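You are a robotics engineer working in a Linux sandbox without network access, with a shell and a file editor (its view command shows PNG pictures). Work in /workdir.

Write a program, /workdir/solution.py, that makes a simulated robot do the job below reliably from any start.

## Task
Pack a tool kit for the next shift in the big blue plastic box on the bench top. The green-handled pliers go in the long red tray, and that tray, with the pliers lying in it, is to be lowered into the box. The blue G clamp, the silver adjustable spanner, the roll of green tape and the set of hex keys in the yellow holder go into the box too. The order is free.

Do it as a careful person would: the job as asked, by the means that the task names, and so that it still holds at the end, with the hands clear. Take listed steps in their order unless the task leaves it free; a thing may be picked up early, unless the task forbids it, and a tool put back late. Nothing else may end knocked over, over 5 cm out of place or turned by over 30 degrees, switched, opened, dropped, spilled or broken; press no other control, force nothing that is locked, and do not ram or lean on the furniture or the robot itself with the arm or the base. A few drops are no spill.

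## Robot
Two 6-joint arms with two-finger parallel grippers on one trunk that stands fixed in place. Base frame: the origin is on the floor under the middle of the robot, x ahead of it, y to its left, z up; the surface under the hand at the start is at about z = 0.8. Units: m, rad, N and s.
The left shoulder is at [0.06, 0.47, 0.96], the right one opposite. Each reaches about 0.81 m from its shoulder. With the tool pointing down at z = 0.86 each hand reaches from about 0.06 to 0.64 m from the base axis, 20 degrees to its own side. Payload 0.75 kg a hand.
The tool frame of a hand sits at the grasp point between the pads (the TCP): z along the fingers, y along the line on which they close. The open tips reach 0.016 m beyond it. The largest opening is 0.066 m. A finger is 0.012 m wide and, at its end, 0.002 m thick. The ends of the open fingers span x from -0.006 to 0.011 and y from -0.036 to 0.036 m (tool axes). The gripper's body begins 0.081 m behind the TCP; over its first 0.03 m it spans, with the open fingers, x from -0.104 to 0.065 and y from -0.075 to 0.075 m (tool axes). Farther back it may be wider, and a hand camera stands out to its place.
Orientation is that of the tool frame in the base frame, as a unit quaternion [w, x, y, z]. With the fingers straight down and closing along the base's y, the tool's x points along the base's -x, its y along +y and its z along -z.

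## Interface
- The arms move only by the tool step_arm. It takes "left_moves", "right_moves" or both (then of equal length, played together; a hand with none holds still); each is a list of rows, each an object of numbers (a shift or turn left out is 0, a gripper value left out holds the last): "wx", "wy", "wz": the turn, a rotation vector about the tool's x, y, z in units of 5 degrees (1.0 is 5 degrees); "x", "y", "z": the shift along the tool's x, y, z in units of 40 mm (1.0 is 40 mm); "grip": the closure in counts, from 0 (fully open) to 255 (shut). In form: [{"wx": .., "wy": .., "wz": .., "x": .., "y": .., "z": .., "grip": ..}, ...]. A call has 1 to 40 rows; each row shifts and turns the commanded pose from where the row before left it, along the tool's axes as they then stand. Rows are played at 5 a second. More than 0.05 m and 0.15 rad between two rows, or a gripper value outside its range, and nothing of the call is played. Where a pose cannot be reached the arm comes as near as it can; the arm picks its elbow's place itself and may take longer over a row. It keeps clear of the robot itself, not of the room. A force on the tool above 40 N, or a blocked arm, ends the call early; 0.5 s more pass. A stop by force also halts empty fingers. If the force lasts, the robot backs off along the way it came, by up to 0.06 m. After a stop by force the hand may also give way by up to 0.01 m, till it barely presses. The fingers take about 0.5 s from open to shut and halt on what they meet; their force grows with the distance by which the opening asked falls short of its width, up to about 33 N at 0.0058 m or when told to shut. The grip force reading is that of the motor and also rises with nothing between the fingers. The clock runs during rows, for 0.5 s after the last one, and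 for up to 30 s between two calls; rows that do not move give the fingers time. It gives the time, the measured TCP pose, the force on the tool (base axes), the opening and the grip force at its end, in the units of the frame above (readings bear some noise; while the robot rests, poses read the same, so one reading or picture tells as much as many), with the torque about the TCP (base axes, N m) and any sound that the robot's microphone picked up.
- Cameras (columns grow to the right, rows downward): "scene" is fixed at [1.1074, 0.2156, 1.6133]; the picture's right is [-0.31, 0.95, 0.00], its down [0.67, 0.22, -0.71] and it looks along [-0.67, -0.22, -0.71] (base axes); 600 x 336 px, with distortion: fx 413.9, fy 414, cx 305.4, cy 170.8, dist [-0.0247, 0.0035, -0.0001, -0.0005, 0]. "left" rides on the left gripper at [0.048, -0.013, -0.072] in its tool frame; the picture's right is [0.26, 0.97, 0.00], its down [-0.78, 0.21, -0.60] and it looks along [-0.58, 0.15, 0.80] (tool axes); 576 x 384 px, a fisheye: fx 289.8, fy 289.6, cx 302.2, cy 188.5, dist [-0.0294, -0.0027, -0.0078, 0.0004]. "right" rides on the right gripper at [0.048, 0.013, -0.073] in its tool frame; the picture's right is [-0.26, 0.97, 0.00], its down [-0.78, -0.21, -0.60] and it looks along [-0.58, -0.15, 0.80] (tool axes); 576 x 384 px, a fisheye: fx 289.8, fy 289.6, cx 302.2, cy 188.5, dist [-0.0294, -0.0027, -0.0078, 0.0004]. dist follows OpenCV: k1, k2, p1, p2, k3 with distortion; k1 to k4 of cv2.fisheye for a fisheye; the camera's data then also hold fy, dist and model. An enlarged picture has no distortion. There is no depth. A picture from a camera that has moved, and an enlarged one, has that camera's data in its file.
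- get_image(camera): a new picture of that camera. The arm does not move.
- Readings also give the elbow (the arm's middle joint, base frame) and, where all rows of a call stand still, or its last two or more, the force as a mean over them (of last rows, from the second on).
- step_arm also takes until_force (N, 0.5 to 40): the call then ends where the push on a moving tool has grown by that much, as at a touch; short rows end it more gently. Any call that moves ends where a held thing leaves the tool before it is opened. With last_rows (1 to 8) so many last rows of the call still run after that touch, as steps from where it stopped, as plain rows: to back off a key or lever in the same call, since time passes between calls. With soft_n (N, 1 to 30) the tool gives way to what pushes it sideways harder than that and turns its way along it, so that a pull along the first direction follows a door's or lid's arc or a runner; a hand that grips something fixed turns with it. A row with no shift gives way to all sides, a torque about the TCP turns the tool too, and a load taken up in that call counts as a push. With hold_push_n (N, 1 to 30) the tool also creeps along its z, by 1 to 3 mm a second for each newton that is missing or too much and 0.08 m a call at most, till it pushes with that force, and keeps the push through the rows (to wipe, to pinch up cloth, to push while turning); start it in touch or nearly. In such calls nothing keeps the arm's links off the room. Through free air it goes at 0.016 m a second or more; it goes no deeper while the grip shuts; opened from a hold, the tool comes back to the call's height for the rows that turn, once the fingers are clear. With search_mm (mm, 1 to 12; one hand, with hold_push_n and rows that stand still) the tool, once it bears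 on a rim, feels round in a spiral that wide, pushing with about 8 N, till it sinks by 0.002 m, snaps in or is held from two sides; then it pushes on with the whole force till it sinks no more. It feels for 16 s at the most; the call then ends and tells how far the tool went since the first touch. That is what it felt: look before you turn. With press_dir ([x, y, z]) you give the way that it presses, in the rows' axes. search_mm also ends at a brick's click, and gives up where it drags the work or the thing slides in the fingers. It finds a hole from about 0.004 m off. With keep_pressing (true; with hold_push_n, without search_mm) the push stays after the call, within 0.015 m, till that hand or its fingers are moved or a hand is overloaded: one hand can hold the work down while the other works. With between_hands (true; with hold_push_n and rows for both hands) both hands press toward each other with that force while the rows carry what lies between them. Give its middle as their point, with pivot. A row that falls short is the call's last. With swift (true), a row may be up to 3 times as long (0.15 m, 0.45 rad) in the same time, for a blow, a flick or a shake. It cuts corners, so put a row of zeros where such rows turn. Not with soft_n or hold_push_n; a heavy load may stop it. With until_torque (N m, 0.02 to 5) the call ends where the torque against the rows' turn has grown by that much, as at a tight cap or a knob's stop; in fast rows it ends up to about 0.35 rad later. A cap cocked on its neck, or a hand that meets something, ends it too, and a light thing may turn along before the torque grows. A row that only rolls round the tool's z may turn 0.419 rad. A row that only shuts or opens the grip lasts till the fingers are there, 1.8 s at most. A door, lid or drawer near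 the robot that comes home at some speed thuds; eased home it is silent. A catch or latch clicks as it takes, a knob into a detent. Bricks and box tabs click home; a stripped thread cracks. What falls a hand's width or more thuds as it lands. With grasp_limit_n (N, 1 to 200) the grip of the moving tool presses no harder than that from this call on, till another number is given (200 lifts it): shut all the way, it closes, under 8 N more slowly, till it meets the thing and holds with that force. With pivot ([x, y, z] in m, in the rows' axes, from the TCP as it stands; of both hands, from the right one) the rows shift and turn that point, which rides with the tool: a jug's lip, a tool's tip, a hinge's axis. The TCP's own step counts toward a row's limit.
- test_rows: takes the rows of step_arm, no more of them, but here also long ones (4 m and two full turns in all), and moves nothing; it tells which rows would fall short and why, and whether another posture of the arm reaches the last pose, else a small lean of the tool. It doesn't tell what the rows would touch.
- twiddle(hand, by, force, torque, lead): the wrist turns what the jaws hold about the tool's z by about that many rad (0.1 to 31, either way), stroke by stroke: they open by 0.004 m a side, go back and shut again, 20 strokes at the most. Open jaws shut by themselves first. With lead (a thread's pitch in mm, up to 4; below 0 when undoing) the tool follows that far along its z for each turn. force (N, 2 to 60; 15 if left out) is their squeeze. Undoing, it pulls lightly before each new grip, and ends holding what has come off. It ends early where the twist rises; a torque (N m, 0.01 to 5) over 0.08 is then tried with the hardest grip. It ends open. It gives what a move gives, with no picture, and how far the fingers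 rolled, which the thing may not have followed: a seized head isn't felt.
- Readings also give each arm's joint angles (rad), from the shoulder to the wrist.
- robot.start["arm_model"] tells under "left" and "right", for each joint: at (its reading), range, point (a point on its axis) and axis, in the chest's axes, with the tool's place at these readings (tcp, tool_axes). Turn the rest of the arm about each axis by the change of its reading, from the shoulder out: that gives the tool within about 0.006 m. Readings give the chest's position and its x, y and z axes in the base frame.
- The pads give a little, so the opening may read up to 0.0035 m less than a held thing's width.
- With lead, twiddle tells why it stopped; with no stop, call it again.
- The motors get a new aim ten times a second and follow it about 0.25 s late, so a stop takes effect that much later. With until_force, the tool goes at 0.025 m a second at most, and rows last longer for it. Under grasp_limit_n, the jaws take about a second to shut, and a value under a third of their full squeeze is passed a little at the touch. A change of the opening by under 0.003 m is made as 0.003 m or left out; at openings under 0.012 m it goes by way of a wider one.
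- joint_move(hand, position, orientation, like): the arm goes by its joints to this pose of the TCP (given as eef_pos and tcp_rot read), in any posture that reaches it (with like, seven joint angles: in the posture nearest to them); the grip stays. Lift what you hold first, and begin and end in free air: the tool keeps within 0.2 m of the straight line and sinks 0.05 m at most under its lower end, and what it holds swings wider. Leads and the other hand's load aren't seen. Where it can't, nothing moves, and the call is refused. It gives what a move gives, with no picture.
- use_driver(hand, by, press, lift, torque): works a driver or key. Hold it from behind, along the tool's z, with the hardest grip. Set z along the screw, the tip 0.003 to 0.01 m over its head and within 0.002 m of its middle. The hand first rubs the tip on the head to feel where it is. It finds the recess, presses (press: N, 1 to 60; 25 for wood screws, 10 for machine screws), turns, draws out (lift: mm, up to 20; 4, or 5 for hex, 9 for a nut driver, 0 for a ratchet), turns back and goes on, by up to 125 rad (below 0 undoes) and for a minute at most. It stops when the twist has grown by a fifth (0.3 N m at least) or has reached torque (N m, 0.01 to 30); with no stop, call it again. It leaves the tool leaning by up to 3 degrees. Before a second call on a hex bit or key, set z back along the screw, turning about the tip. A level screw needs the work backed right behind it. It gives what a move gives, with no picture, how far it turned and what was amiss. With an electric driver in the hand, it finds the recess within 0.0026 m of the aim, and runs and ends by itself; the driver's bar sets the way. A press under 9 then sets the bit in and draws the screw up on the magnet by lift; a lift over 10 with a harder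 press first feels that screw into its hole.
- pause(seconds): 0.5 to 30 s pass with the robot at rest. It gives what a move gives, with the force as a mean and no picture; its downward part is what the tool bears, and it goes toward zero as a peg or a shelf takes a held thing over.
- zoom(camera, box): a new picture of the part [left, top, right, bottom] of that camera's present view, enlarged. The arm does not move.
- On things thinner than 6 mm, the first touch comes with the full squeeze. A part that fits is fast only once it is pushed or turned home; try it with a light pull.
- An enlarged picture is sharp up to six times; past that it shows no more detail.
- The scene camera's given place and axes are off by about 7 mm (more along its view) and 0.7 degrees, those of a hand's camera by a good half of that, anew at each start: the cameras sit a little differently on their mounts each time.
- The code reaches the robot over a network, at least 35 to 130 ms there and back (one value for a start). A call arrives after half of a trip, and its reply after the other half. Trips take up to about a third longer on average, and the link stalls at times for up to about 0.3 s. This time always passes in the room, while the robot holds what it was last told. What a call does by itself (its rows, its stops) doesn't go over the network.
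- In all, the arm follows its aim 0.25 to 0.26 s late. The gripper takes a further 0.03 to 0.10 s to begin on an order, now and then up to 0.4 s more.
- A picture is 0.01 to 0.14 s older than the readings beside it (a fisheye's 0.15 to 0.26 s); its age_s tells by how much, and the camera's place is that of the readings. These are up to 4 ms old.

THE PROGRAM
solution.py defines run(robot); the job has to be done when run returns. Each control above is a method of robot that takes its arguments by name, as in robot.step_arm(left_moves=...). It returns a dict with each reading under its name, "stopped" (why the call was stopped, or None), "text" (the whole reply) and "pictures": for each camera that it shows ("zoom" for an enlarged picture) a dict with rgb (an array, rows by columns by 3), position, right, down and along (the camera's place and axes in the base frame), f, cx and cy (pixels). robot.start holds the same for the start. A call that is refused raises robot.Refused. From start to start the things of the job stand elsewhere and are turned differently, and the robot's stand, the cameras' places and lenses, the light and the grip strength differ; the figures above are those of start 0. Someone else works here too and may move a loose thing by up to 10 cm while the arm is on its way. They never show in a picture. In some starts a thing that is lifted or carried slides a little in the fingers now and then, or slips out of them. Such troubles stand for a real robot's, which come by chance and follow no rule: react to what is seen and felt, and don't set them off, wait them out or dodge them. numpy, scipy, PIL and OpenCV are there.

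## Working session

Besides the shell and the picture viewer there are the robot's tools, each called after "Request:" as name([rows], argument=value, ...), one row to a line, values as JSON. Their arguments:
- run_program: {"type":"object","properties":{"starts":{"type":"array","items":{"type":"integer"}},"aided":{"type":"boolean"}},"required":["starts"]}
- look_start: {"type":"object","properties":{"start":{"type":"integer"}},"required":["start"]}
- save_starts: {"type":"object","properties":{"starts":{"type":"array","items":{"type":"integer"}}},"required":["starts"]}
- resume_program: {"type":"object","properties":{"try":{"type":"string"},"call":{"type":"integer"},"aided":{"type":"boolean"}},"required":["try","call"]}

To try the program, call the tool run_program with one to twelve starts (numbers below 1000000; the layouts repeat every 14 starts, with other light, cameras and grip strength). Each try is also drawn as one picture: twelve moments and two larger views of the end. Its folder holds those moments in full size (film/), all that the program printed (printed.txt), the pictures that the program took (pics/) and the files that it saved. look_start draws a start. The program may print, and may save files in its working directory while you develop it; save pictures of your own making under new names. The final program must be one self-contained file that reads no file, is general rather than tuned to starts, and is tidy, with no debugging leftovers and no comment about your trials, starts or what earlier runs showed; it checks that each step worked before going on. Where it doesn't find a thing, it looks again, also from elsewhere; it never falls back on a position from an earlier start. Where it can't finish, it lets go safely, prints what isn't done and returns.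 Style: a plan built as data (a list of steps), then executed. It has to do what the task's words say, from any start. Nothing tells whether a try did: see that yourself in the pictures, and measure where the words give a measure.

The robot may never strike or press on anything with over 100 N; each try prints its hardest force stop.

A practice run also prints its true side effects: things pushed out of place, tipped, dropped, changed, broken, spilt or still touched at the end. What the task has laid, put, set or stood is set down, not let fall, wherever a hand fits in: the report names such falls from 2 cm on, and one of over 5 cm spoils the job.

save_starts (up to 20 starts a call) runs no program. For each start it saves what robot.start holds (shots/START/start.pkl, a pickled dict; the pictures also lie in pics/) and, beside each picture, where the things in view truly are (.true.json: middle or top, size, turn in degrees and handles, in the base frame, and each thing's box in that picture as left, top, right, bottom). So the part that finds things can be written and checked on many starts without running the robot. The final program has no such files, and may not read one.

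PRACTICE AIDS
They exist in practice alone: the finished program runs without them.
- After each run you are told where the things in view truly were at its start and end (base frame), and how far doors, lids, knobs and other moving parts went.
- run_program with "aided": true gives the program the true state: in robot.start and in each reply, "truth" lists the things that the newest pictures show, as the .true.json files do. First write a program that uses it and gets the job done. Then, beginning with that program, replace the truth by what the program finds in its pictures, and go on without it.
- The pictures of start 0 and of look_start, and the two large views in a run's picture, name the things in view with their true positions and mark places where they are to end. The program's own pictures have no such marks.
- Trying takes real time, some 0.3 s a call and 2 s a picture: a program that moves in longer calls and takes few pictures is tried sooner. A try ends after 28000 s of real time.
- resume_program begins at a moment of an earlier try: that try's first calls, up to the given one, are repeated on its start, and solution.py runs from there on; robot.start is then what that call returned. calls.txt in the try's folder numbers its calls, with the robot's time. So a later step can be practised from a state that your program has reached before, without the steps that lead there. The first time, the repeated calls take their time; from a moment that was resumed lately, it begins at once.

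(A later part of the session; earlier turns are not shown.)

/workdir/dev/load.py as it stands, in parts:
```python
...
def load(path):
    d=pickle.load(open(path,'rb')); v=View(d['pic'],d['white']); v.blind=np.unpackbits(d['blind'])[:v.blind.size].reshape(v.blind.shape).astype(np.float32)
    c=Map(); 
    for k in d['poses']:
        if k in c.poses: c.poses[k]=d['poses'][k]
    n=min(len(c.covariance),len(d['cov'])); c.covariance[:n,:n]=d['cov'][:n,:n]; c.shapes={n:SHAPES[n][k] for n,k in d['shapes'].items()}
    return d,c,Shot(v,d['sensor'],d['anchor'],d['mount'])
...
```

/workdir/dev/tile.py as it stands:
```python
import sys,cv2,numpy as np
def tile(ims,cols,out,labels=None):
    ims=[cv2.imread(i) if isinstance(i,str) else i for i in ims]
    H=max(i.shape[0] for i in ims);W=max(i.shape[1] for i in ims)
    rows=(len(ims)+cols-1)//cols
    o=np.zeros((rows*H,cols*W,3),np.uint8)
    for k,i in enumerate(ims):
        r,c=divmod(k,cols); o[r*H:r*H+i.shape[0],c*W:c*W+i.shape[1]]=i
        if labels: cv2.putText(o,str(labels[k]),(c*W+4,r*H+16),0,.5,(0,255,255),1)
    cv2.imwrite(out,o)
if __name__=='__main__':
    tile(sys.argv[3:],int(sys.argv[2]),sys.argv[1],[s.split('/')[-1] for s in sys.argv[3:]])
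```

```bash
cd /workdir; grep -v "track\|seek" runs/008_start0/log.txt | cut -c1-190 | head -120
```

```text
[   0.0]   v2 adopt box (439.9 -55.3 800.0 | 0.0 -0.0 yaw 90.5) err [-0.1 -5.3  0. ] yaw 0.5
[   4.0]    #1 r12 F [11  4  8] w 65.9 -> (280.0 -400.2 1070.0 | 0.0 0.0 yaw 0.0) miss [ 0.8 -0.4 -2.8] 0.8
[   7.4]    #2 l14 F [11 -4  8] w 65.9 -> (280.2 399.8 1070.0 | 0.0 0.0 yaw 0.0) miss [-1.4  0.5 -1.1] 0.8
[  10.0]   v8 adopt tray (534.9 213.2 800.0 | -0.0 -0.0 yaw 5.7) err [-3.1  1.2  0. ] yaw -0.3
[  10.0]   v8 adopt pliers (369.7 385.3 800.0 | 0.0 -0.0 yaw 124.1) err [-4.1  1.5  2. ] yaw 1.1
[  10.0]   v7 adopt clamp (411.5 -330.0 800.0 | -0.1 0.0 yaw 5.2) err [-3.5  1.   0. ] yaw 0.2
[  10.0]   v11 adopt spanner (464.3 -449.0 799.8 | -0.0 -0.1 yaw -169.8) err [ 0.3  1.  -0.2] yaw 0.2
[  10.0]   v7 adopt tape (661.1 -319.4 800.0 | -0.0 0.0 yaw 2.2) err [ 1.1  2.6 -0. ] yaw 0.0
[  10.0]   v10 adopt hex keys (601.1 336.3 800.0 | 0.0 -0.0 yaw 141.5) err [ 0.1  4.3 -0. ] yaw 0.5
[  10.0] INSPECT tray cpu 36
[  43.1]    #10 l12 F [-16   7  -6] w 65.9 -> (483.3 241.0 1000.0 | 0.0 0.0 yaw -28.4) miss [ 0.3  2.  -3.5] 1.0
[  44.1] INSPECT pliers cpu 36
[  47.1]    #13 l10 F [14 -3  3] w 65.9 -> (314.0 400.8 1000.0 | 0.0 0.0 yaw -15.2) miss [0.9 0.8 1.4] 0.8
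[  48.1] PICK pliers left cost 0.00 hand (26.0 0.0 19.5 | 0.0 0.0 yaw 180.0) armerr [2.  0.2 1.2] [-1.8  2.8  0.8]
[  49.7]    #16 l2 F [14 -5  4] w 59.9 grip 23
[  52.1]    #17 l9 F [-12   1  -3] w 59.9 -> (357.5 406.8 990.0 | -0.0 0.1 yaw -56.7) miss [-0.7 -1.9 -0.2] 0.5
[  54.6]    #20 l3 F [0 0 5] w 59.9 -> (356.7 406.1 986.3 | 0.0 -0.3 yaw -57.4) miss [1.1 0.6 0. ] 0.2
[  60.7]    #21 l7g F [3 0 8] w 59.9 -> (356.8 407.5 859.5 | 0.0 0.2 yaw -56.8) miss [-0.5  0.2  0.2] 0.4
[  63.3]    #24 l3 F [1 1 7] w 59.9 -> (356.0 408.8 847.5 | 0.1 0.3 yaw -56.7) miss [ 0.3  0.8 -0.6] 0.5
[  64.4]    #25 l3 F [ 3 -1  8] w 59.9 -> (356.3 409.7 842.9 | 0.3 0.4 yaw -56.3) miss [-0.3 -0.1 -0.2] 0.3
[  66.2]    #26 l3g F [ 3 -2  8] w 59.9 -> (356.0 408.8 822.5 | 0.1 0.3 yaw -56.7) miss [-0.8 -0.7 -1.4] 0.4
[  67.4]    #27 l3 F [-13   3   1] w 59.9 -> (356.0 408.8 819.5 | 0.1 0.3 yaw -56.7) miss [-0.5 -0.8 -1.2] 0.4
[  68.6]    #28 l3 F [12 -3 -5] w 59.9 -> (356.0 408.8 819.5 | 0.1 0.3 yaw -56.7) miss [-0.3 -0.3 -1. ] 0.4
[  70.3]    #29 l2 F [12 -4  0] w 33.7 grip 255
[  72.5]    #30 l8 F [ -1  -1 -14] w 33.7 -> (355.5 408.6 858.6 | -0.1 0.4 yaw -56.6) miss [-1.4  1.7 -3.8] 1.0
[  73.5]   v16 held 0.91/0.69 in hand (25.9 0.3 -17.8 | -1.1 -1.3 yaw -179.2) world (368.7 389.0 837.0 | -0.2 -2.2 yaw 124.5)
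[  73.5] LAY ['(12.0 -0.0 3.0 | 0.0 0.0 yaw 180.0)']
[  76.5]    #33 l11 F [  1   1 -12] w 33.7 -> (354.5 410.3 990.0 | -0.9 0.9 yaw -56.3) miss [-2.6  0.7 -1. ] 0.2
[  80.3]    #34 l16 F [-22  13  -8] w 33.3 -> (522.4 211.6 990.0 | -0.2 0.0 yaw 4.9) miss [ 2.4  0.5 -3.7] 1.0
[  81.4]   v17 held 0.79/0.69 in hand (29.6 0.1 -16.1 | -1.9 -5.6 yaw -178.8) world (554.2 214.9 970.3 | -2.7 -5.9 yaw -173.8)
[  83.1]    #37 l3 F [ 31 -18   6] w 33.3 -> (518.0 211.7 990.0 | -0.2 0.0 yaw 4.5) miss [-0.2 -0.1 -1. ] 0.3
[  84.3]    #38 l3 F [ 29 -17   4] w 33.3 -> (517.8 211.6 985.0 | -0.4 -0.2 yaw 4.4) miss [ 0.5 -0.3  1.2] 0.2
[  90.7]    #39 l7g F [-7  4  0] w 33.3 -> (518.0 211.7 871.5 | -0.2 0.0 yaw 4.5) miss [-1.   0.8  1.8] 0.4
[  91.8]   v18 held 0.92/0.69 in hand (27.0 0.4 -18.7 | -1.9 -4.6 yaw -179.2) world (543.8 215.0 854.4 | -1.4 -4.6 yaw -174.9)
[  93.3]    #42 l3 F [-24  12  -4] w 33.3 -> (520.6 212.4 874.6 | -0.2 0.0 yaw 4.6) miss [ 0.2  0.1 -0.3] 0.3
[  94.4]    #43 l3 F [-2  0  3] w 33.3 -> (520.7 212.5 870.4 | -0.2 0.2 yaw 4.4) miss [ 0.5  0.7 -2.6] 0.6
[  96.2]    #44 l3g F [0 1 3] w 33.3 -> (520.6 212.4 854.6 | -0.2 0.0 yaw 4.6) miss [-0.4  1.3 -1.6] 0.4
[  97.3]   v19 held 0.92/0.68 in hand (26.7 0.7 -19.6 | -2.6 -5.1 yaw -179.3) world (546.4 216.5 832.9 | -2.5 -5.5 yaw -174.6)
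[  98.9]    #47 l3 F [-7  5 -9] w 33.3 -> (520.3 212.1 855.3 | -0.2 0.0 yaw 4.7) miss [-0.  -0.7 -1.6] 0.1
[ 100.0]    #48 l3 F [ 25 -16  -4] w 33.3 -> (520.3 212.1 855.3 | -0.2 0.0 yaw 4.7) miss [-0.  -0.7 -2.1] 0.4
[ 101.2]    #49 l3 F [ 8 -5 -8] w 33.3 -> (520.3 212.1 855.3 | -0.2 0.0 yaw 4.7) miss [ 0.2 -0.7 -1.3] 0.1
[ 102.4]    #50 l3 F [ 6 -4 -7] w 33.3 -> (520.3 212.1 855.3 | -0.2 0.0 yaw 4.7) miss [ 0.9 -0.8  1.4] 0.2
[ 103.6]    #51 l3 F [ 5 -3  4] w 33.3 -> (521.2 211.4 852.8 | -0.3 -0.1 yaw 4.6) miss [1.9 0.2 2. ] 0.6
[ 105.9]    #52 l4g F [ 6 -2  5] w 33.3 -> (520.3 212.1 821.3 | -0.2 0.0 yaw 4.7) miss [ 2.8 -0.7  5.2] 0.7
[ 107.0]   v20 held 0.90/0.68 in hand (26.3 0.8 -19.5 | -2.8 -5.0 yaw -179.5) world (549.2 214.4 806.8 | -2.5 -4.3 yaw -174.7)
[ 108.8]    #55 l2 F [ 0 -1  0] w 38.5 grip 107
[ 110.9]    #56 l8 F [-2  1 -9] w 38.5 -> (523.1 211.8 865.9 | -0.3 -0.6 yaw 4.8) miss [-1.9  0.3 -2.5] 0.5
[ 113.7]    #57 l11 F [-27  16 -10] w 38.5 -> (521.2 212.1 990.0 | -0.2 -0.3 yaw 5.1) miss [-0.1 -0.8  0.8] 0.5
[ 114.9]    #58 l2 F [-27  14 -10] w 65.9 grip 0
[ 114.9] INSPECT pliers cpu 39
[ 116.9]    #59 l7 F [ 24 -13   7] w 65.9 -> (496.7 241.9 1000.0 | 0.0 0.0 yaw -27.6) miss [ 0.2 -1.3  0.8] 0.5
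[ 118.0] INSPECT tray cpu 39
[ 119.4] PICK tray left cost 1.73 hand (-19.9 31.0 24.7 | 0.0 -18.0 yaw 0.0) armerr [ 2.1 -0.4  1.5] [-1.3  1.3 -0.9]
[ 124.4]    #64 l2 F [14 -8  2] w 12.9 grip 205
[ 126.6]    #65 l8 F [ 18 -10   1] w 12.9 -> (514.1 241.8 990.0 | -0.0 -18.2 yaw 5.8) miss [-0.9  0.8  0.3] 0.3
[ 129.2]    #68 l3 F [-2  1  2] w 12.9 -> (512.1 242.7 986.8 | -1.1 -18.0 yaw 5.6) miss [0.5 0.7 4.1] 0.3
[ 135.4]    #69 l7g F [ 3 -2  6] w 12.9 -> (513.6 242.0 864.9 | -0.0 -18.2 yaw 5.6) miss [ 1.7 -1.1 -3.9] 0.3
[ 138.0]    #72 l3 F [ 5 -2  7] w 12.9 -> (513.3 242.7 852.9 | -0.0 -18.2 yaw 5.9) miss [ 0.5 -0.2  2.8] 0.3
[ 139.2]    #73 l3 F [2 0 6] w 12.9 -> (513.3 242.7 852.9 | -0.0 -18.2 yaw 5.9) miss [ 0.2  0.6 -0. ] 0.3
[ 140.4]    #74 l3 F [ 3 -2  6] w 12.9 -> (513.5 243.3 848.9 | 0.2 -18.4 yaw 5.9) miss [-0.1  0.  -0.1] 0.2
[ 142.2]    #75 l3g F [ 4 -2  6] w 12.9 -> (513.3 242.7 827.9 | -0.0 -18.2 yaw 5.9) miss [-2.3 -0.2  1.2] 0.1
[ 143.3]    #76 l3 F [-15   9   3] w 12.9 -> (513.3 242.7 824.9 | -0.0 -18.2 yaw 5.9) miss [-0.9 -0.8 -1.9] 0.3
[ 144.5]    #77 l3 F [ 15 -10  -5] w 12.9 -> (513.3 242.7 824.9 | -0.0 -18.2 yaw 5.9) miss [ 0.5 -0.2 -1.3] 0.1
[ 145.7]    #78 l2 F [ 16 -11   1] w 1.9 grip 255
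[ 147.9]    #79 l8 F [ -2   1 -13] w 1.9 -> (514.0 242.7 863.5 | -0.3 -18.2 yaw 5.9) miss [-2.6  2.4 -8. ] 1.3
[ 149.0]   v25 held 1.00/0.22 in hand (10.8 -31.1 -28.2 | 0.2 18.0 yaw -0.3) world (533.8 215.9 832.1 | 0.8 0.6 yaw 5.6)
[ 149.0] LAY ['(0.0 120.0 5.0 | 0.0 0.0 yaw 180.0)']
[ 151.9]    #82 l11 F [  0   1 -13] w 1.9 -> (511.9 244.7 990.0 | 0.5 -17.4 yaw 5.8) miss [-1.2  0.6 -0.5] 0.1
[ 157.1]    #83 l23 F [-17  26 -11] w 1.9 -> (349.0 -30.0 990.0 | -0.2 -17.9 yaw -89.7) miss [ 3.6 -0.2 -1.8] 1.7
[ 158.2]   v26 held 1.00/0.22 in hand (10.8 -31.0 -28.2 | 0.2 18.0 yaw -0.3) world (322.2 -49.1 963.9 | 1.3 1.3 yaw -89.8)
[ 159.8]    #86 l3 F [ 19 -30   5] w 1.9 -> (349.0 -30.0 990.0 | -0.2 -17.9 yaw -89.8) miss [-0.9  0.3 -2.1] 0.7
[ 160.9]    #87 l3 F [ 18 -29   3] w 1.9 -> (348.1 -29.7 983.9 | 0.1 -17.9 yaw -90.4) miss [0.1 0.2 0.7] 0.2
[ 167.7]    #88 l8g F [ 3 -3  4] w 1.9 -> (349.0 -30.0 863.4 | -0.2 -17.9 yaw -89.8) miss [ 1.6 -0.6  1.2] 0.6
[ 168.8]   v27 held 1.00/0.22 in hand (10.8 -31.1 -28.2 | 0.2 18.1 yaw -0.4) world (319.3 -49.6 840.4 | 0.3 -0.3 yaw -90.1)
[ 170.3]    #91 l3 F [ 3 -3  4] w 1.9 -> (350.3 -30.4 859.8 | 0.0 -18.4 yaw -89.8) miss [-0.3 -0.2  1.3] 0.2
[ 172.6]    #92 l4g F [0 1 3] w 1.9 -> (349.1 -30.0 829.4 | -0.2 -17.9 yaw -89.7) miss [-1.2 -1.2  0.2] 0.4
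[ 173.6]   v28 held 1.00/0.22 in hand (10.8 -31.0 -28.3 | 0.2 18.2 yaw -0.3) world (316.6 -50.2 805.8 | -0.1 0.3 yaw -90.2)
[ 175.4]    #95 l2 F [-2  3 -1] w 14.1 grip 201
[ 177.6]    #96 l8 F [ 3 -5 -7] w 14.1 -> (348.0 -31.2 869.2 | -0.4 -17.9 yaw -89.9) miss [-2.4 -0.4  4.2] 0.4
[ 180.2]    #97 l10 F [ -6   6 -10] w 14.1 -> (345.6 -31.6 990.0 | -0.6 -18.2 yaw -89.6) miss [-0.5 -0.4 -2.8] 0.3
[ 181.5]    #98 l2 F [ 0 -2 -5] w 65.9 grip 0
[ 181.5] INSPECT tray cpu 44
[ 185.5]    #99 l17 F [11 -5  4] w 65.9 -> (280.2 399.8 1070.0 | 0.0 0.0 yaw 0.0) miss [-0.3  1.6 -2.4] 1.8
[ 188.7]    #100 r13 F [ -8 -16  -6] w 65.9 -> (285.3 -101.5 1000.0 | 0.0 0.0 yaw 58.6) miss [ 4.1 -1.7 -6.6] 1.3
[ 189.8] INSPECT hex keys cpu 45
[ 193.3]    #103 r13 F [11  4  4] w 65.9 -> (280.0 -400.2 1070.0 | 0.0 0.0 yaw 0.0) miss [-0.7  2.7  0.9] 0.9
[ 196.3]    #104 l12 F [-25   6  -9] w 65.9 -> (540.4 348.7 1000.0 | 0.0 0.0 yaw -14.2) miss [ 2.4  0.1 -2.7] 0.8
[ 197.3]   v30 adopt hex keys (598.5 330.1 800.0 | -0.0 0.0 yaw 140.4) err [-2.5 -1.9  0. ] yaw -0.6
[ 197.3] PICK hex keys left cost 0.67 hand (3.8 -0.0 22.8 | 0.0 -32.0 yaw 180.0) armerr [1.1 0.2 1.2] [-2.2  1.5 -0.1]
[ 201.0]    #107 l2 F [-18   4  -5] w 65.9 grip 0
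[ 203.4]    #108 l9 F [22 -5  2] w 65.9 -> (595.5 332.5 990.0 | 0.0 -32.0 yaw -39.6) miss [-0.1  2.6 -0.2] 0.3
[ 206.0]    #111 l3 F [-20   3  -4] w 65.9 -> (596.6 337.1 990.0 | 0.0 -32.0 yaw -36.7) miss [-1.3 -2.4 -0.9] 0.1
[ 207.2]    #112 l3 F [ 5 -1  7] w 65.9 -> (595.3 334.7 985.1 | -0.0 -32.0 yaw -36.8) miss [0.9 0.1 1.9] 0.3
[ 213.1]    #113 l7g F [6 0 7] w 65.9 -> (596.6 337.1 862.8 | 0.0 -32.0 yaw -36.7) miss [ 3.3  2.6 -1.1] 0.3
[ 215.7]    #116 l3 F [ 6 -1  6] w 65.9 -> (598.0 335.6 850.8 | 0.0 -32.0 yaw -35.8) miss [-0.2  1.4 -1.3] 0.3
[ 216.8]    #117 l3 F [19 -1 -6] w 65.9 -> (598.0 335.6 850.8 | 0.0 -32.0 yaw -35.8) miss [-1.  -0.3 -1.6] 0.5
[ 218.0]    #118 l3 F [20 -2 -5] w 65.9 -> (598.0 335.6 850.8 | 0.0 -32.0 yaw -35.8) miss [-0.1  0.2  0.4] 0.4
[ 219.2]    #119 l3 F [ 6 -1  5] w 65.9 -> (597.9 335.9 847.2 | 0.2 -32.2 yaw -35.5) miss [-1.8  0.1  0.4] 0.4
[ 220.6]    TEXT ["stopped in row 1 (left hand): the force on the tool changed by as much as was asked; the commanded pose now lies on the row's line, as far along as the tool got"]
[ 220.6]    #120 l3g F [12 -1 -4] w 65.9 STOP stopped in row 1 (left hand): guard -> (598.0 335.6 825.8 | 0.0 -32.0 yaw -35.8) miss [-3.5  1.   4.4] 0.8
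[ 221.8]    #121 l3 F [-14   1   2] w 65.9 -> (598.0 335.6 822.8 | 0.0 -32.0 yaw -35.8) miss [-0.6 -0.8 10.6] 0.4
[ 223.0]    #122 l3 F [-17   2   4] w 65.9 -> (598.0 335.6 822.8 | 0.0 -32.0 yaw -35.8) miss [ 1.2 -0.8  4.6] 0.5
[ 224.2]    #123 l3 F [-5  0  6] w 65.9 -> (598.0 335.6 822.8 | 0.0 -32.0 yaw -35.8) miss [ 1.1 -0.5  0.1] 0.2
[ 225.3]    #124 l2 F [-14   2   4] w 35.5 grip 255
[ 227.5]    #125 l8 F [ -1  -1 -12] w 35.5 -> (599.2 335.8 862.6 | 0.0 -32.0 yaw -35.7) miss [-1.6  1.5 -6.6] 0.5
[ 228.6]   v33 held 0.79/0.66 in hand (-9.8 -0.0 -20.0 | -0.1 -31.7 yaw 180.0) world (599.7 335.8 834.5 | 0.2 0.1 yaw 144.1)
[ 228.6] LAY ['(12.0 12.0 5.0 | 0.0 0.0 yaw 75.0)']
[ 231.5]    #128 l11 F [ -1   0 -12] w 35.5 -> (598.0 337.2 990.0 | -0.3 -31.8 yaw -35.8) miss [-0.3  0.4  0.8] 0.4
[ 236.7]    #129 l23 F [-14  29  -9] w 35.5 -> (423.7 -36.4 990.0 | 0.2 -32.0 yaw -15.0) miss [-3.2  1.5 -6.7] 2.0
[ 237.8]   v34 held 0.80/0.66 in hand (-10.0 0.1 -20.0 | -0.2 -31.9 yaw 180.0) world (423.0 -34.8 961.2 | -2.3 0.7 yaw 164.8)
[ 239.7]    #132 l3 F [-16  28  -9] w 35.5 -> (423.8 -36.5 990.0 | 0.2 -32.0 yaw -15.1) miss [ 0.9 -0.1 -0. ] 0.2
[ 240.8]    #133 l3 F [-7 11 -2] w 35.5 -> (424.7 -36.5 986.0 | 0.2 -32.1 yaw -15.3) miss [ 0.8 -0.5  0.6] 0.6
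[ 242.0]    TEXT ["stopped in row 1 (left hand): the force on the tool changed by as much as was asked; the commanded pose now lies on the row's line, as far along as the tool got"]
[ 242.0]    #134 l7g F [-14  24  -9] w 35.5 STOP stopped in row 1 (left hand): guard -> (423.8 -36.5 862.6 | 0.2 -32.0 yaw -15.1) miss [  0.6   0.1 121.1] 0.3
[ 242.0] TROUBLE something is in the way into the box
[ 247.2]    #135 l23 F [-22   1  -7] w 35.5 -> (599.4 334.5 990.0 | 0.0 -32.0 yaw -35.9) miss [-1.3  0.9 -1. ] 1.7
[ 248.4]    #136 l3 F [ 5 -1  6] w 35.5 -> (598.1 335.5 985.0 | -1.7 -32.4 yaw -35.6) miss [ 1.8 -0.4  3.3] 0.5
[ 256.0]    #137 l8g F [1 1 5] w 35.5 -> (599.4 334.5 822.3 | 0.0 -32.0 yaw -35.9) miss [2.2 1.9 0.4] 0.3
[ 257.8]    #138 l2 F [5 1 0] w 41.4 grip 95
[ 260.0]    #139 l8 F [ -2   0 -10] w 41.4 -> (601.7 336.8 862.5 | 0.2 -31.9 yaw -36.4) miss [-2.6 -2.2 -1.6] 1.0
```

```bash
cd /workdir; grep -v "track\|seek\|TEXT" runs/008_start0/log.txt | cut -c1-190 | tail -n +120 | head -100
```

```text
[ 263.9]    #141 l2 F [-1  0 -9] w 65.9 grip 0
[ 264.9]    #142 r2 F [-1  0  0] w 65.9 grip 0
[ 265.9]    #143 r2 F [0 0 0] w 65.9 grip 0
[ 265.9] INSPECT tape cpu 49
[ 269.3]    #144 l14 F [12 -3  6] w 65.9 -> (280.2 399.8 1070.0 | 0.0 0.0 yaw 0.0) miss [-0.6 -0.4  1.3] 1.2
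[ 272.4]    #145 r13 F [-26  -5  -7] w 65.9 -> (566.9 -343.5 1000.0 | 0.0 0.0 yaw 14.0) miss [ 3.1  0.6 -9.7] 1.5
[ 273.5] PICK tape right cost 0.71 hand (7.6 -23.3 22.5 | -0.0 -38.0 yaw 30.0) armerr [-0.8  1.   2.2] [1.7 1.1 1.2]
[ 276.4]    #148 r2 F [-25  -6  -7] w 38.1 grip 108
[ 279.0]    #149 r10 F [1 0 6] w 38.1 -> (669.2 -342.6 990.0 | -0.0 -38.0 yaw 31.2) miss [-0.4  0.1 -1. ] 0.1
[ 281.5]    #152 r3 F [-8  0  1] w 38.1 -> (668.8 -342.7 984.5 | 0.1 -38.0 yaw 31.0) miss [ 1.  -0.4  0.7] 0.2
[ 287.5]    #153 r7g F [-1 -2  5] w 38.1 -> (669.2 -342.6 862.6 | -0.0 -38.0 yaw 31.2) miss [ 0.2 -0.6 -1.8] 0.3
[ 290.1]    #156 r3 F [4 0 6] w 38.1 -> (668.1 -345.5 850.7 | -0.0 -38.0 yaw 28.5) miss [-0.   1.5  1.6] 0.1
[ 291.3]    #157 r3 F [5 1 5] w 38.1 -> (668.1 -345.5 850.7 | -0.0 -38.0 yaw 28.5) miss [-1.2  1.5 -0.5] 0.3
[ 292.4]    #158 r3 F [-7  0  3] w 38.1 -> (668.1 -345.5 850.7 | -0.0 -38.0 yaw 28.5) miss [-0.9 -0.7 -0.6] 0.1
[ 293.6]    #159 r3 F [3 1 6] w 38.1 -> (667.2 -346.2 846.0 | 0.0 -37.9 yaw 28.5) miss [-1.3 -0.5  0.6] 0.4
[ 295.2]    #160 r3g F [-2  0 -3] w 38.1 STOP stopped in row 2 (right hand): guard -> (668.1 -345.5 825.7 | -0.0 -38.0 yaw 28.5) miss [-1.9 -3.5 -0.2] 0.9
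[ 296.4]    #161 r3 F [-13  -2   3] w 38.1 -> (668.1 -345.5 822.7 | -0.0 -38.0 yaw 28.5) miss [-0.  -0.   5.7] 0.6
[ 297.5]    #162 r3 F [-14  -2   5] w 38.1 -> (668.1 -345.5 822.7 | -0.0 -38.0 yaw 28.5) miss [2.  0.4 6.5] 0.6
[ 298.7]    #163 r3 F [ 3 -1  6] w 38.1 -> (668.1 -345.5 822.7 | -0.0 -38.0 yaw 28.5) miss [1.6 0.2 1.8] 0.6
[ 299.9]    #164 r3 F [-1  0  6] w 37.7 -> (668.1 -345.5 822.7 | -0.0 -38.0 yaw 28.5) miss [0.5 0.5 0.3] 0.2
[ 301.1]    #165 r2 F [-7  0  5] w 16.3 grip 255
[ 303.2]    #166 r8 F [ -2   0 -10] w 15.9 -> (667.6 -344.5 862.2 | 0.1 -37.8 yaw 28.7) miss [-0.9 -0.4 -1.4] 0.2
[ 304.3]   v38 held 1.00/0.40 in hand (-12.7 22.0 -18.5 | -16.6 30.4 yaw -27.3) world (657.8 -324.8 839.1 | 1.0 -3.2 yaw 0.9)
[ 304.3] LAY ['(72.0 -84.0 5.0 | 0.0 0.0 yaw -75.0)']
[ 307.2]    #169 r11 F [ 0  0 -9] w 15.9 -> (667.1 -344.8 990.0 | 0.2 -37.9 yaw 28.4) miss [ 0.4 -0.3 -1.2] 0.1
[ 312.0]    #170 r21 F [-22 -23  -6] w 15.9 -> (536.3 6.1 990.0 | 0.2 -37.9 yaw 42.5) miss [-0.9  0.2 -4.8] 1.6
[ 313.1]   v39 held 1.00/0.40 in hand (-12.6 21.9 -18.8 | -16.7 29.7 yaw -27.2) world (522.0 23.2 962.3 | -0.7 -4.0 yaw 15.2)
[ 314.8]    #173 r3 F [18 19  0] w 15.9 -> (536.2 5.9 990.0 | 0.2 -37.9 yaw 42.5) miss [-0.2  1.  -3.4] 0.4
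[ 315.9]    #174 r3 F [24 24  4] w 15.9 -> (536.0 6.9 982.6 | -0.0 -37.7 yaw 42.8) miss [ 0.2 -0.3  1.4] 0.0
[ 318.7]    #175 r8g F [-9 -9 -5] w 15.5 STOP stopped in row 2 (right hand): guard -> (536.2 5.9 862.5 | 0.2 -37.9 yaw 42.5) miss [-1.7 -0.8 96.1] 0.7
[ 318.7] TROUBLE something is in the way into the box
[ 319.7]    #176 l2 F [ 1 -2  0] w 65.9 grip 0
[ 320.6]    #177 l2 F [ 0 -1  0] w 65.9 grip 0
[ 322.2]    #178 r5 F [ -1   1 -10] w 15.5 -> (534.9 5.0 990.0 | 0.4 -37.4 yaw 42.6) miss [-1.  -2.1  7.9] 1.0
[ 327.0]    #179 r21 F [-23  -2  -4] w 15.5 -> (670.0 -342.3 990.0 | 0.1 -37.8 yaw 26.1) miss [-1.7  1.1 -2.4] 1.3
[ 328.2]    #180 r3 F [6 2 6] w 15.5 -> (668.3 -341.2 983.6 | 1.5 -37.9 yaw 25.4) miss [-0.3 -0.5  0. ] 0.3
[ 335.7]    #181 r8g F [ 6 -1  6] w 15.2 -> (670.0 -342.3 822.2 | 0.1 -37.8 yaw 26.1) miss [ 4.1 -2.6  3.1] 0.5
[ 336.6]    #182 r2 F [-7 -2  5] w 21.1 grip 173
[ 338.8]    #183 r8 F [  1   0 -10] w 21.1 -> (673.6 -346.1 863.6 | -0.1 -37.8 yaw 25.6) miss [ 0.2  1.2 -3.1] 0.6
[ 341.6]    #184 r11 F [ 2  0 -8] w 21.1 -> (673.8 -344.9 990.0 | 0.4 -37.4 yaw 25.4) miss [-2.9 -0.4  2.3] 0.1
[ 342.8]    #185 r2 F [10  1 -5] w 65.9 grip 0
[ 342.8] INSPECT clamp cpu 51
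[ 346.0]    #186 r13 F [14  4  2] w 65.9 -> (357.3 -352.8 1000.0 | 0.0 0.0 yaw 21.6) miss [-0.3  0.3 -1.6] 1.2
[ 347.0] PICK clamp right cost 0.50 hand (-0.9 -20.5 20.7 | 0.0 -18.0 yaw 0.0) armerr [-1.6  0.5  2.2] [-1.9 -0.1 -0.1]
[ 349.4]    #189 r2 F [11  2 -1] w 40.0 grip 100
[ 351.2]    #190 r6 F [ 2 -1  7] w 40.0 -> (412.2 -351.6 990.0 | -0.4 -18.0 yaw 5.1) miss [-0.2 -0.3  3. ] 0.1
[ 353.7]    #193 r3 F [1 0 7] w 40.0 -> (411.5 -351.0 989.4 | -0.7 -17.9 yaw 5.0) miss [-0.1  0.  -0.3] 0.0
[ 359.8]    #194 r7g F [2 0 6] w 40.0 -> (412.7 -351.2 860.8 | -0.5 -18.0 yaw 5.4) miss [ 1.2 -2.  -1.3] 0.3
[ 362.4]    #197 r3 F [3 0 8] w 40.0 -> (413.0 -351.4 848.9 | -0.6 -18.1 yaw 5.6) miss [ 0.4 -1.1  1.5] 0.3
[ 363.6]    #198 r3 F [-11  -6   2] w 40.0 -> (413.0 -351.4 848.9 | -0.6 -18.1 yaw 5.6) miss [-0.3  0.5 -0.6] 0.1
[ 364.8]    #199 r3 F [1 0 7] w 40.0 -> (412.7 -351.0 844.3 | -0.5 -18.0 yaw 5.5) miss [-0.1 -0.2 -1.4] 0.4
[ 366.6]    #200 r3g F [2 1 7] w 40.0 -> (413.0 -351.4 823.9 | -0.6 -18.1 yaw 5.6) miss [-0.   0.4  0.2] 0.3
[ 367.8]    #201 r3 F [2 2 7] w 40.0 -> (413.0 -351.4 820.9 | -0.6 -18.1 yaw 5.6) miss [ 1.1  0.7 -0.8] 0.4
[ 368.9]    #202 r3 F [11  5 -3] w 40.3 -> (413.0 -351.4 820.9 | -0.6 -18.1 yaw 5.6) miss [-0.8 -1.1 -2.3] 0.6
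[ 370.1]    #203 r3 F [  8   2 -10] w 40.0 -> (413.0 -351.4 820.9 | -0.6 -18.1 yaw 5.6) miss [-1.  -0.5 -1.9] 0.2
[ 371.3]    #204 r3 F [  3   0 -11] w 40.0 -> (413.0 -351.4 820.9 | -0.6 -18.1 yaw 5.6) miss [-1.6 -0.4 -0.7] 0.4
[ 372.5]    #205 r2 F [ 6  2 -4] w 10.0 grip 255
[ 374.6]    #206 r8 F [  2  -2 -17] w 10.4 -> (411.7 -352.1 860.5 | -0.9 -18.0 yaw 6.0) miss [-2.7 -1.2 -4.9] 1.0
[ 375.7]   v43 held 0.99/0.32 in hand (-6.7 11.1 -27.9 | -30.0 17.2 yaw 5.2) world (410.0 -342.6 827.3 | -32.4 -0.7 yaw 6.1)
[ 375.7] LAY ['(-12.0 -48.0 5.0 | 0.0 0.0 yaw -15.0)']
[ 378.7]    #209 r11 F [  2   0 -16] w 10.4 -> (409.3 -353.1 990.0 | -1.3 -17.0 yaw 5.9) miss [-1.9 -1.9 -2. ] 0.2
[ 382.9]    #210 r18 F [-26 -22 -14] w 10.4 -> (502.9 -67.9 990.0 | -0.3 -18.0 yaw 74.8) miss [ 3.9 -0.6 -4.7] 1.4
[ 384.0]   v44 held 0.81/0.34 in hand (-12.4 6.4 -30.2 | -40.0 29.3 yaw 11.4) world (500.2 -69.8 952.9 | -43.9 11.0 yaw 78.9)
[ 385.8]    #213 r3 F [-21 -16 -11] w 10.4 STOP stopped in row 3 (right hand): the force on the tool passed its limit at 40 N (the readings are from after the stop); the commanded pose is no
[ 385.8] TROUBLE the right arm was stopped: stopped in row 3 (right hand): the force on the tool passed its limit at 40 N (the readings are from after the stop); the commanded pose is now th
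[ 386.7]    #214 l2 F [ 0 -1  0] w 65.9 grip 0
[ 387.7]    #215 l2 F [0 0 0] w 65.9 grip 0
[ 389.1]    #216 r4 F [-27 -22 -14] w 10.4 -> (505.2 -69.2 990.0 | 0.5 -15.9 yaw 71.9) miss [-0.8 -0.2  3.6] 0.5
[ 390.1]    #217 r18 F [-17 -13  -9] w 10.4 STOP stopped in row 3 (right hand): the force on the tool passed its limit at 40 N (the readings are from after the stop); the commanded pose is n
[ 390.1] TROUBLE the right arm was stopped: stopped in row 3 (right hand): the force on the tool passed its limit at 40 N (the readings are from after the stop); the commanded pose is now th
[ 390.1] Traceback (most recent call last):
  File "/workdir/dev/main.py", line 1300, in run
    job.lay_in_tray(name) if k == 0 else job.pack(name, order[k:])
                                         ~~~~~~~~^^^^^^^^^^^^^^^^^
  File "/workdir/dev/main.py", line 1278, in pack
    self.lay(self.pick(hold), "box", seat)
    ~~~~~~~~^^^^^^^^^^^^^^^^^^^^^^^^^^^^^^
  File "/workdir/dev/devlog.py", line 19, in g
    r=f(*a,**k)
  File "/workdir/dev/main.py", line 1244, in lay
    arm.settle(at_height(goal(), CRUISE), 4 * MM, 2)
    ~~~~~~~~~~^^^^^^^^^^^^^^^^^^^^^^^^^^^^^^^^^^^^^^
  File "/workdir/dev/main.py", line 873, in settle
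    self.go(goal)
    ~~~~~~~^^^^^^
  File "/workdir/dev/main.py", line 859, in go
    raise Trouble(f"the {self.side} arm was stopped: {stopped}")
main.Trouble: the right arm was stopped: stopped in row 3 (right hand): the force on the tool passed its limit at 40 N (the readings are from after the stop); the commanded pose is now the m

During handling of the above exception, another exception occurred:

Traceback (most recent call last):
  File "/workdir/dev/devlog.py", line 98, in run
    try: M.run(robot)
         ~~~~~^^^^^^^
  File "/workdir/dev/main.py", line 1303, in run
    job.recover()
    ~~~~~~~~~~~^^
  File "/workdir/dev/main.py", line 1285, in recover
    self.travel(arm, at_height(goal, CRUISE))
```

```bash
cd /workdir; python - <<'X'
import json,cv2,sys
sys.path.insert(0,'dev')
from tile import tile
import pickle
ims=[]
for s in range(14):
    d=pickle.load(open(f'shots/{s}/start.pkl','rb'))
    im=d['pictures']['scene']['rgb'][60:,60:560,::-1].copy()
    ims.append(im)
tile(ims,4,'dev/t.png',list(range(14)))
X
```

```text
(no output)
```

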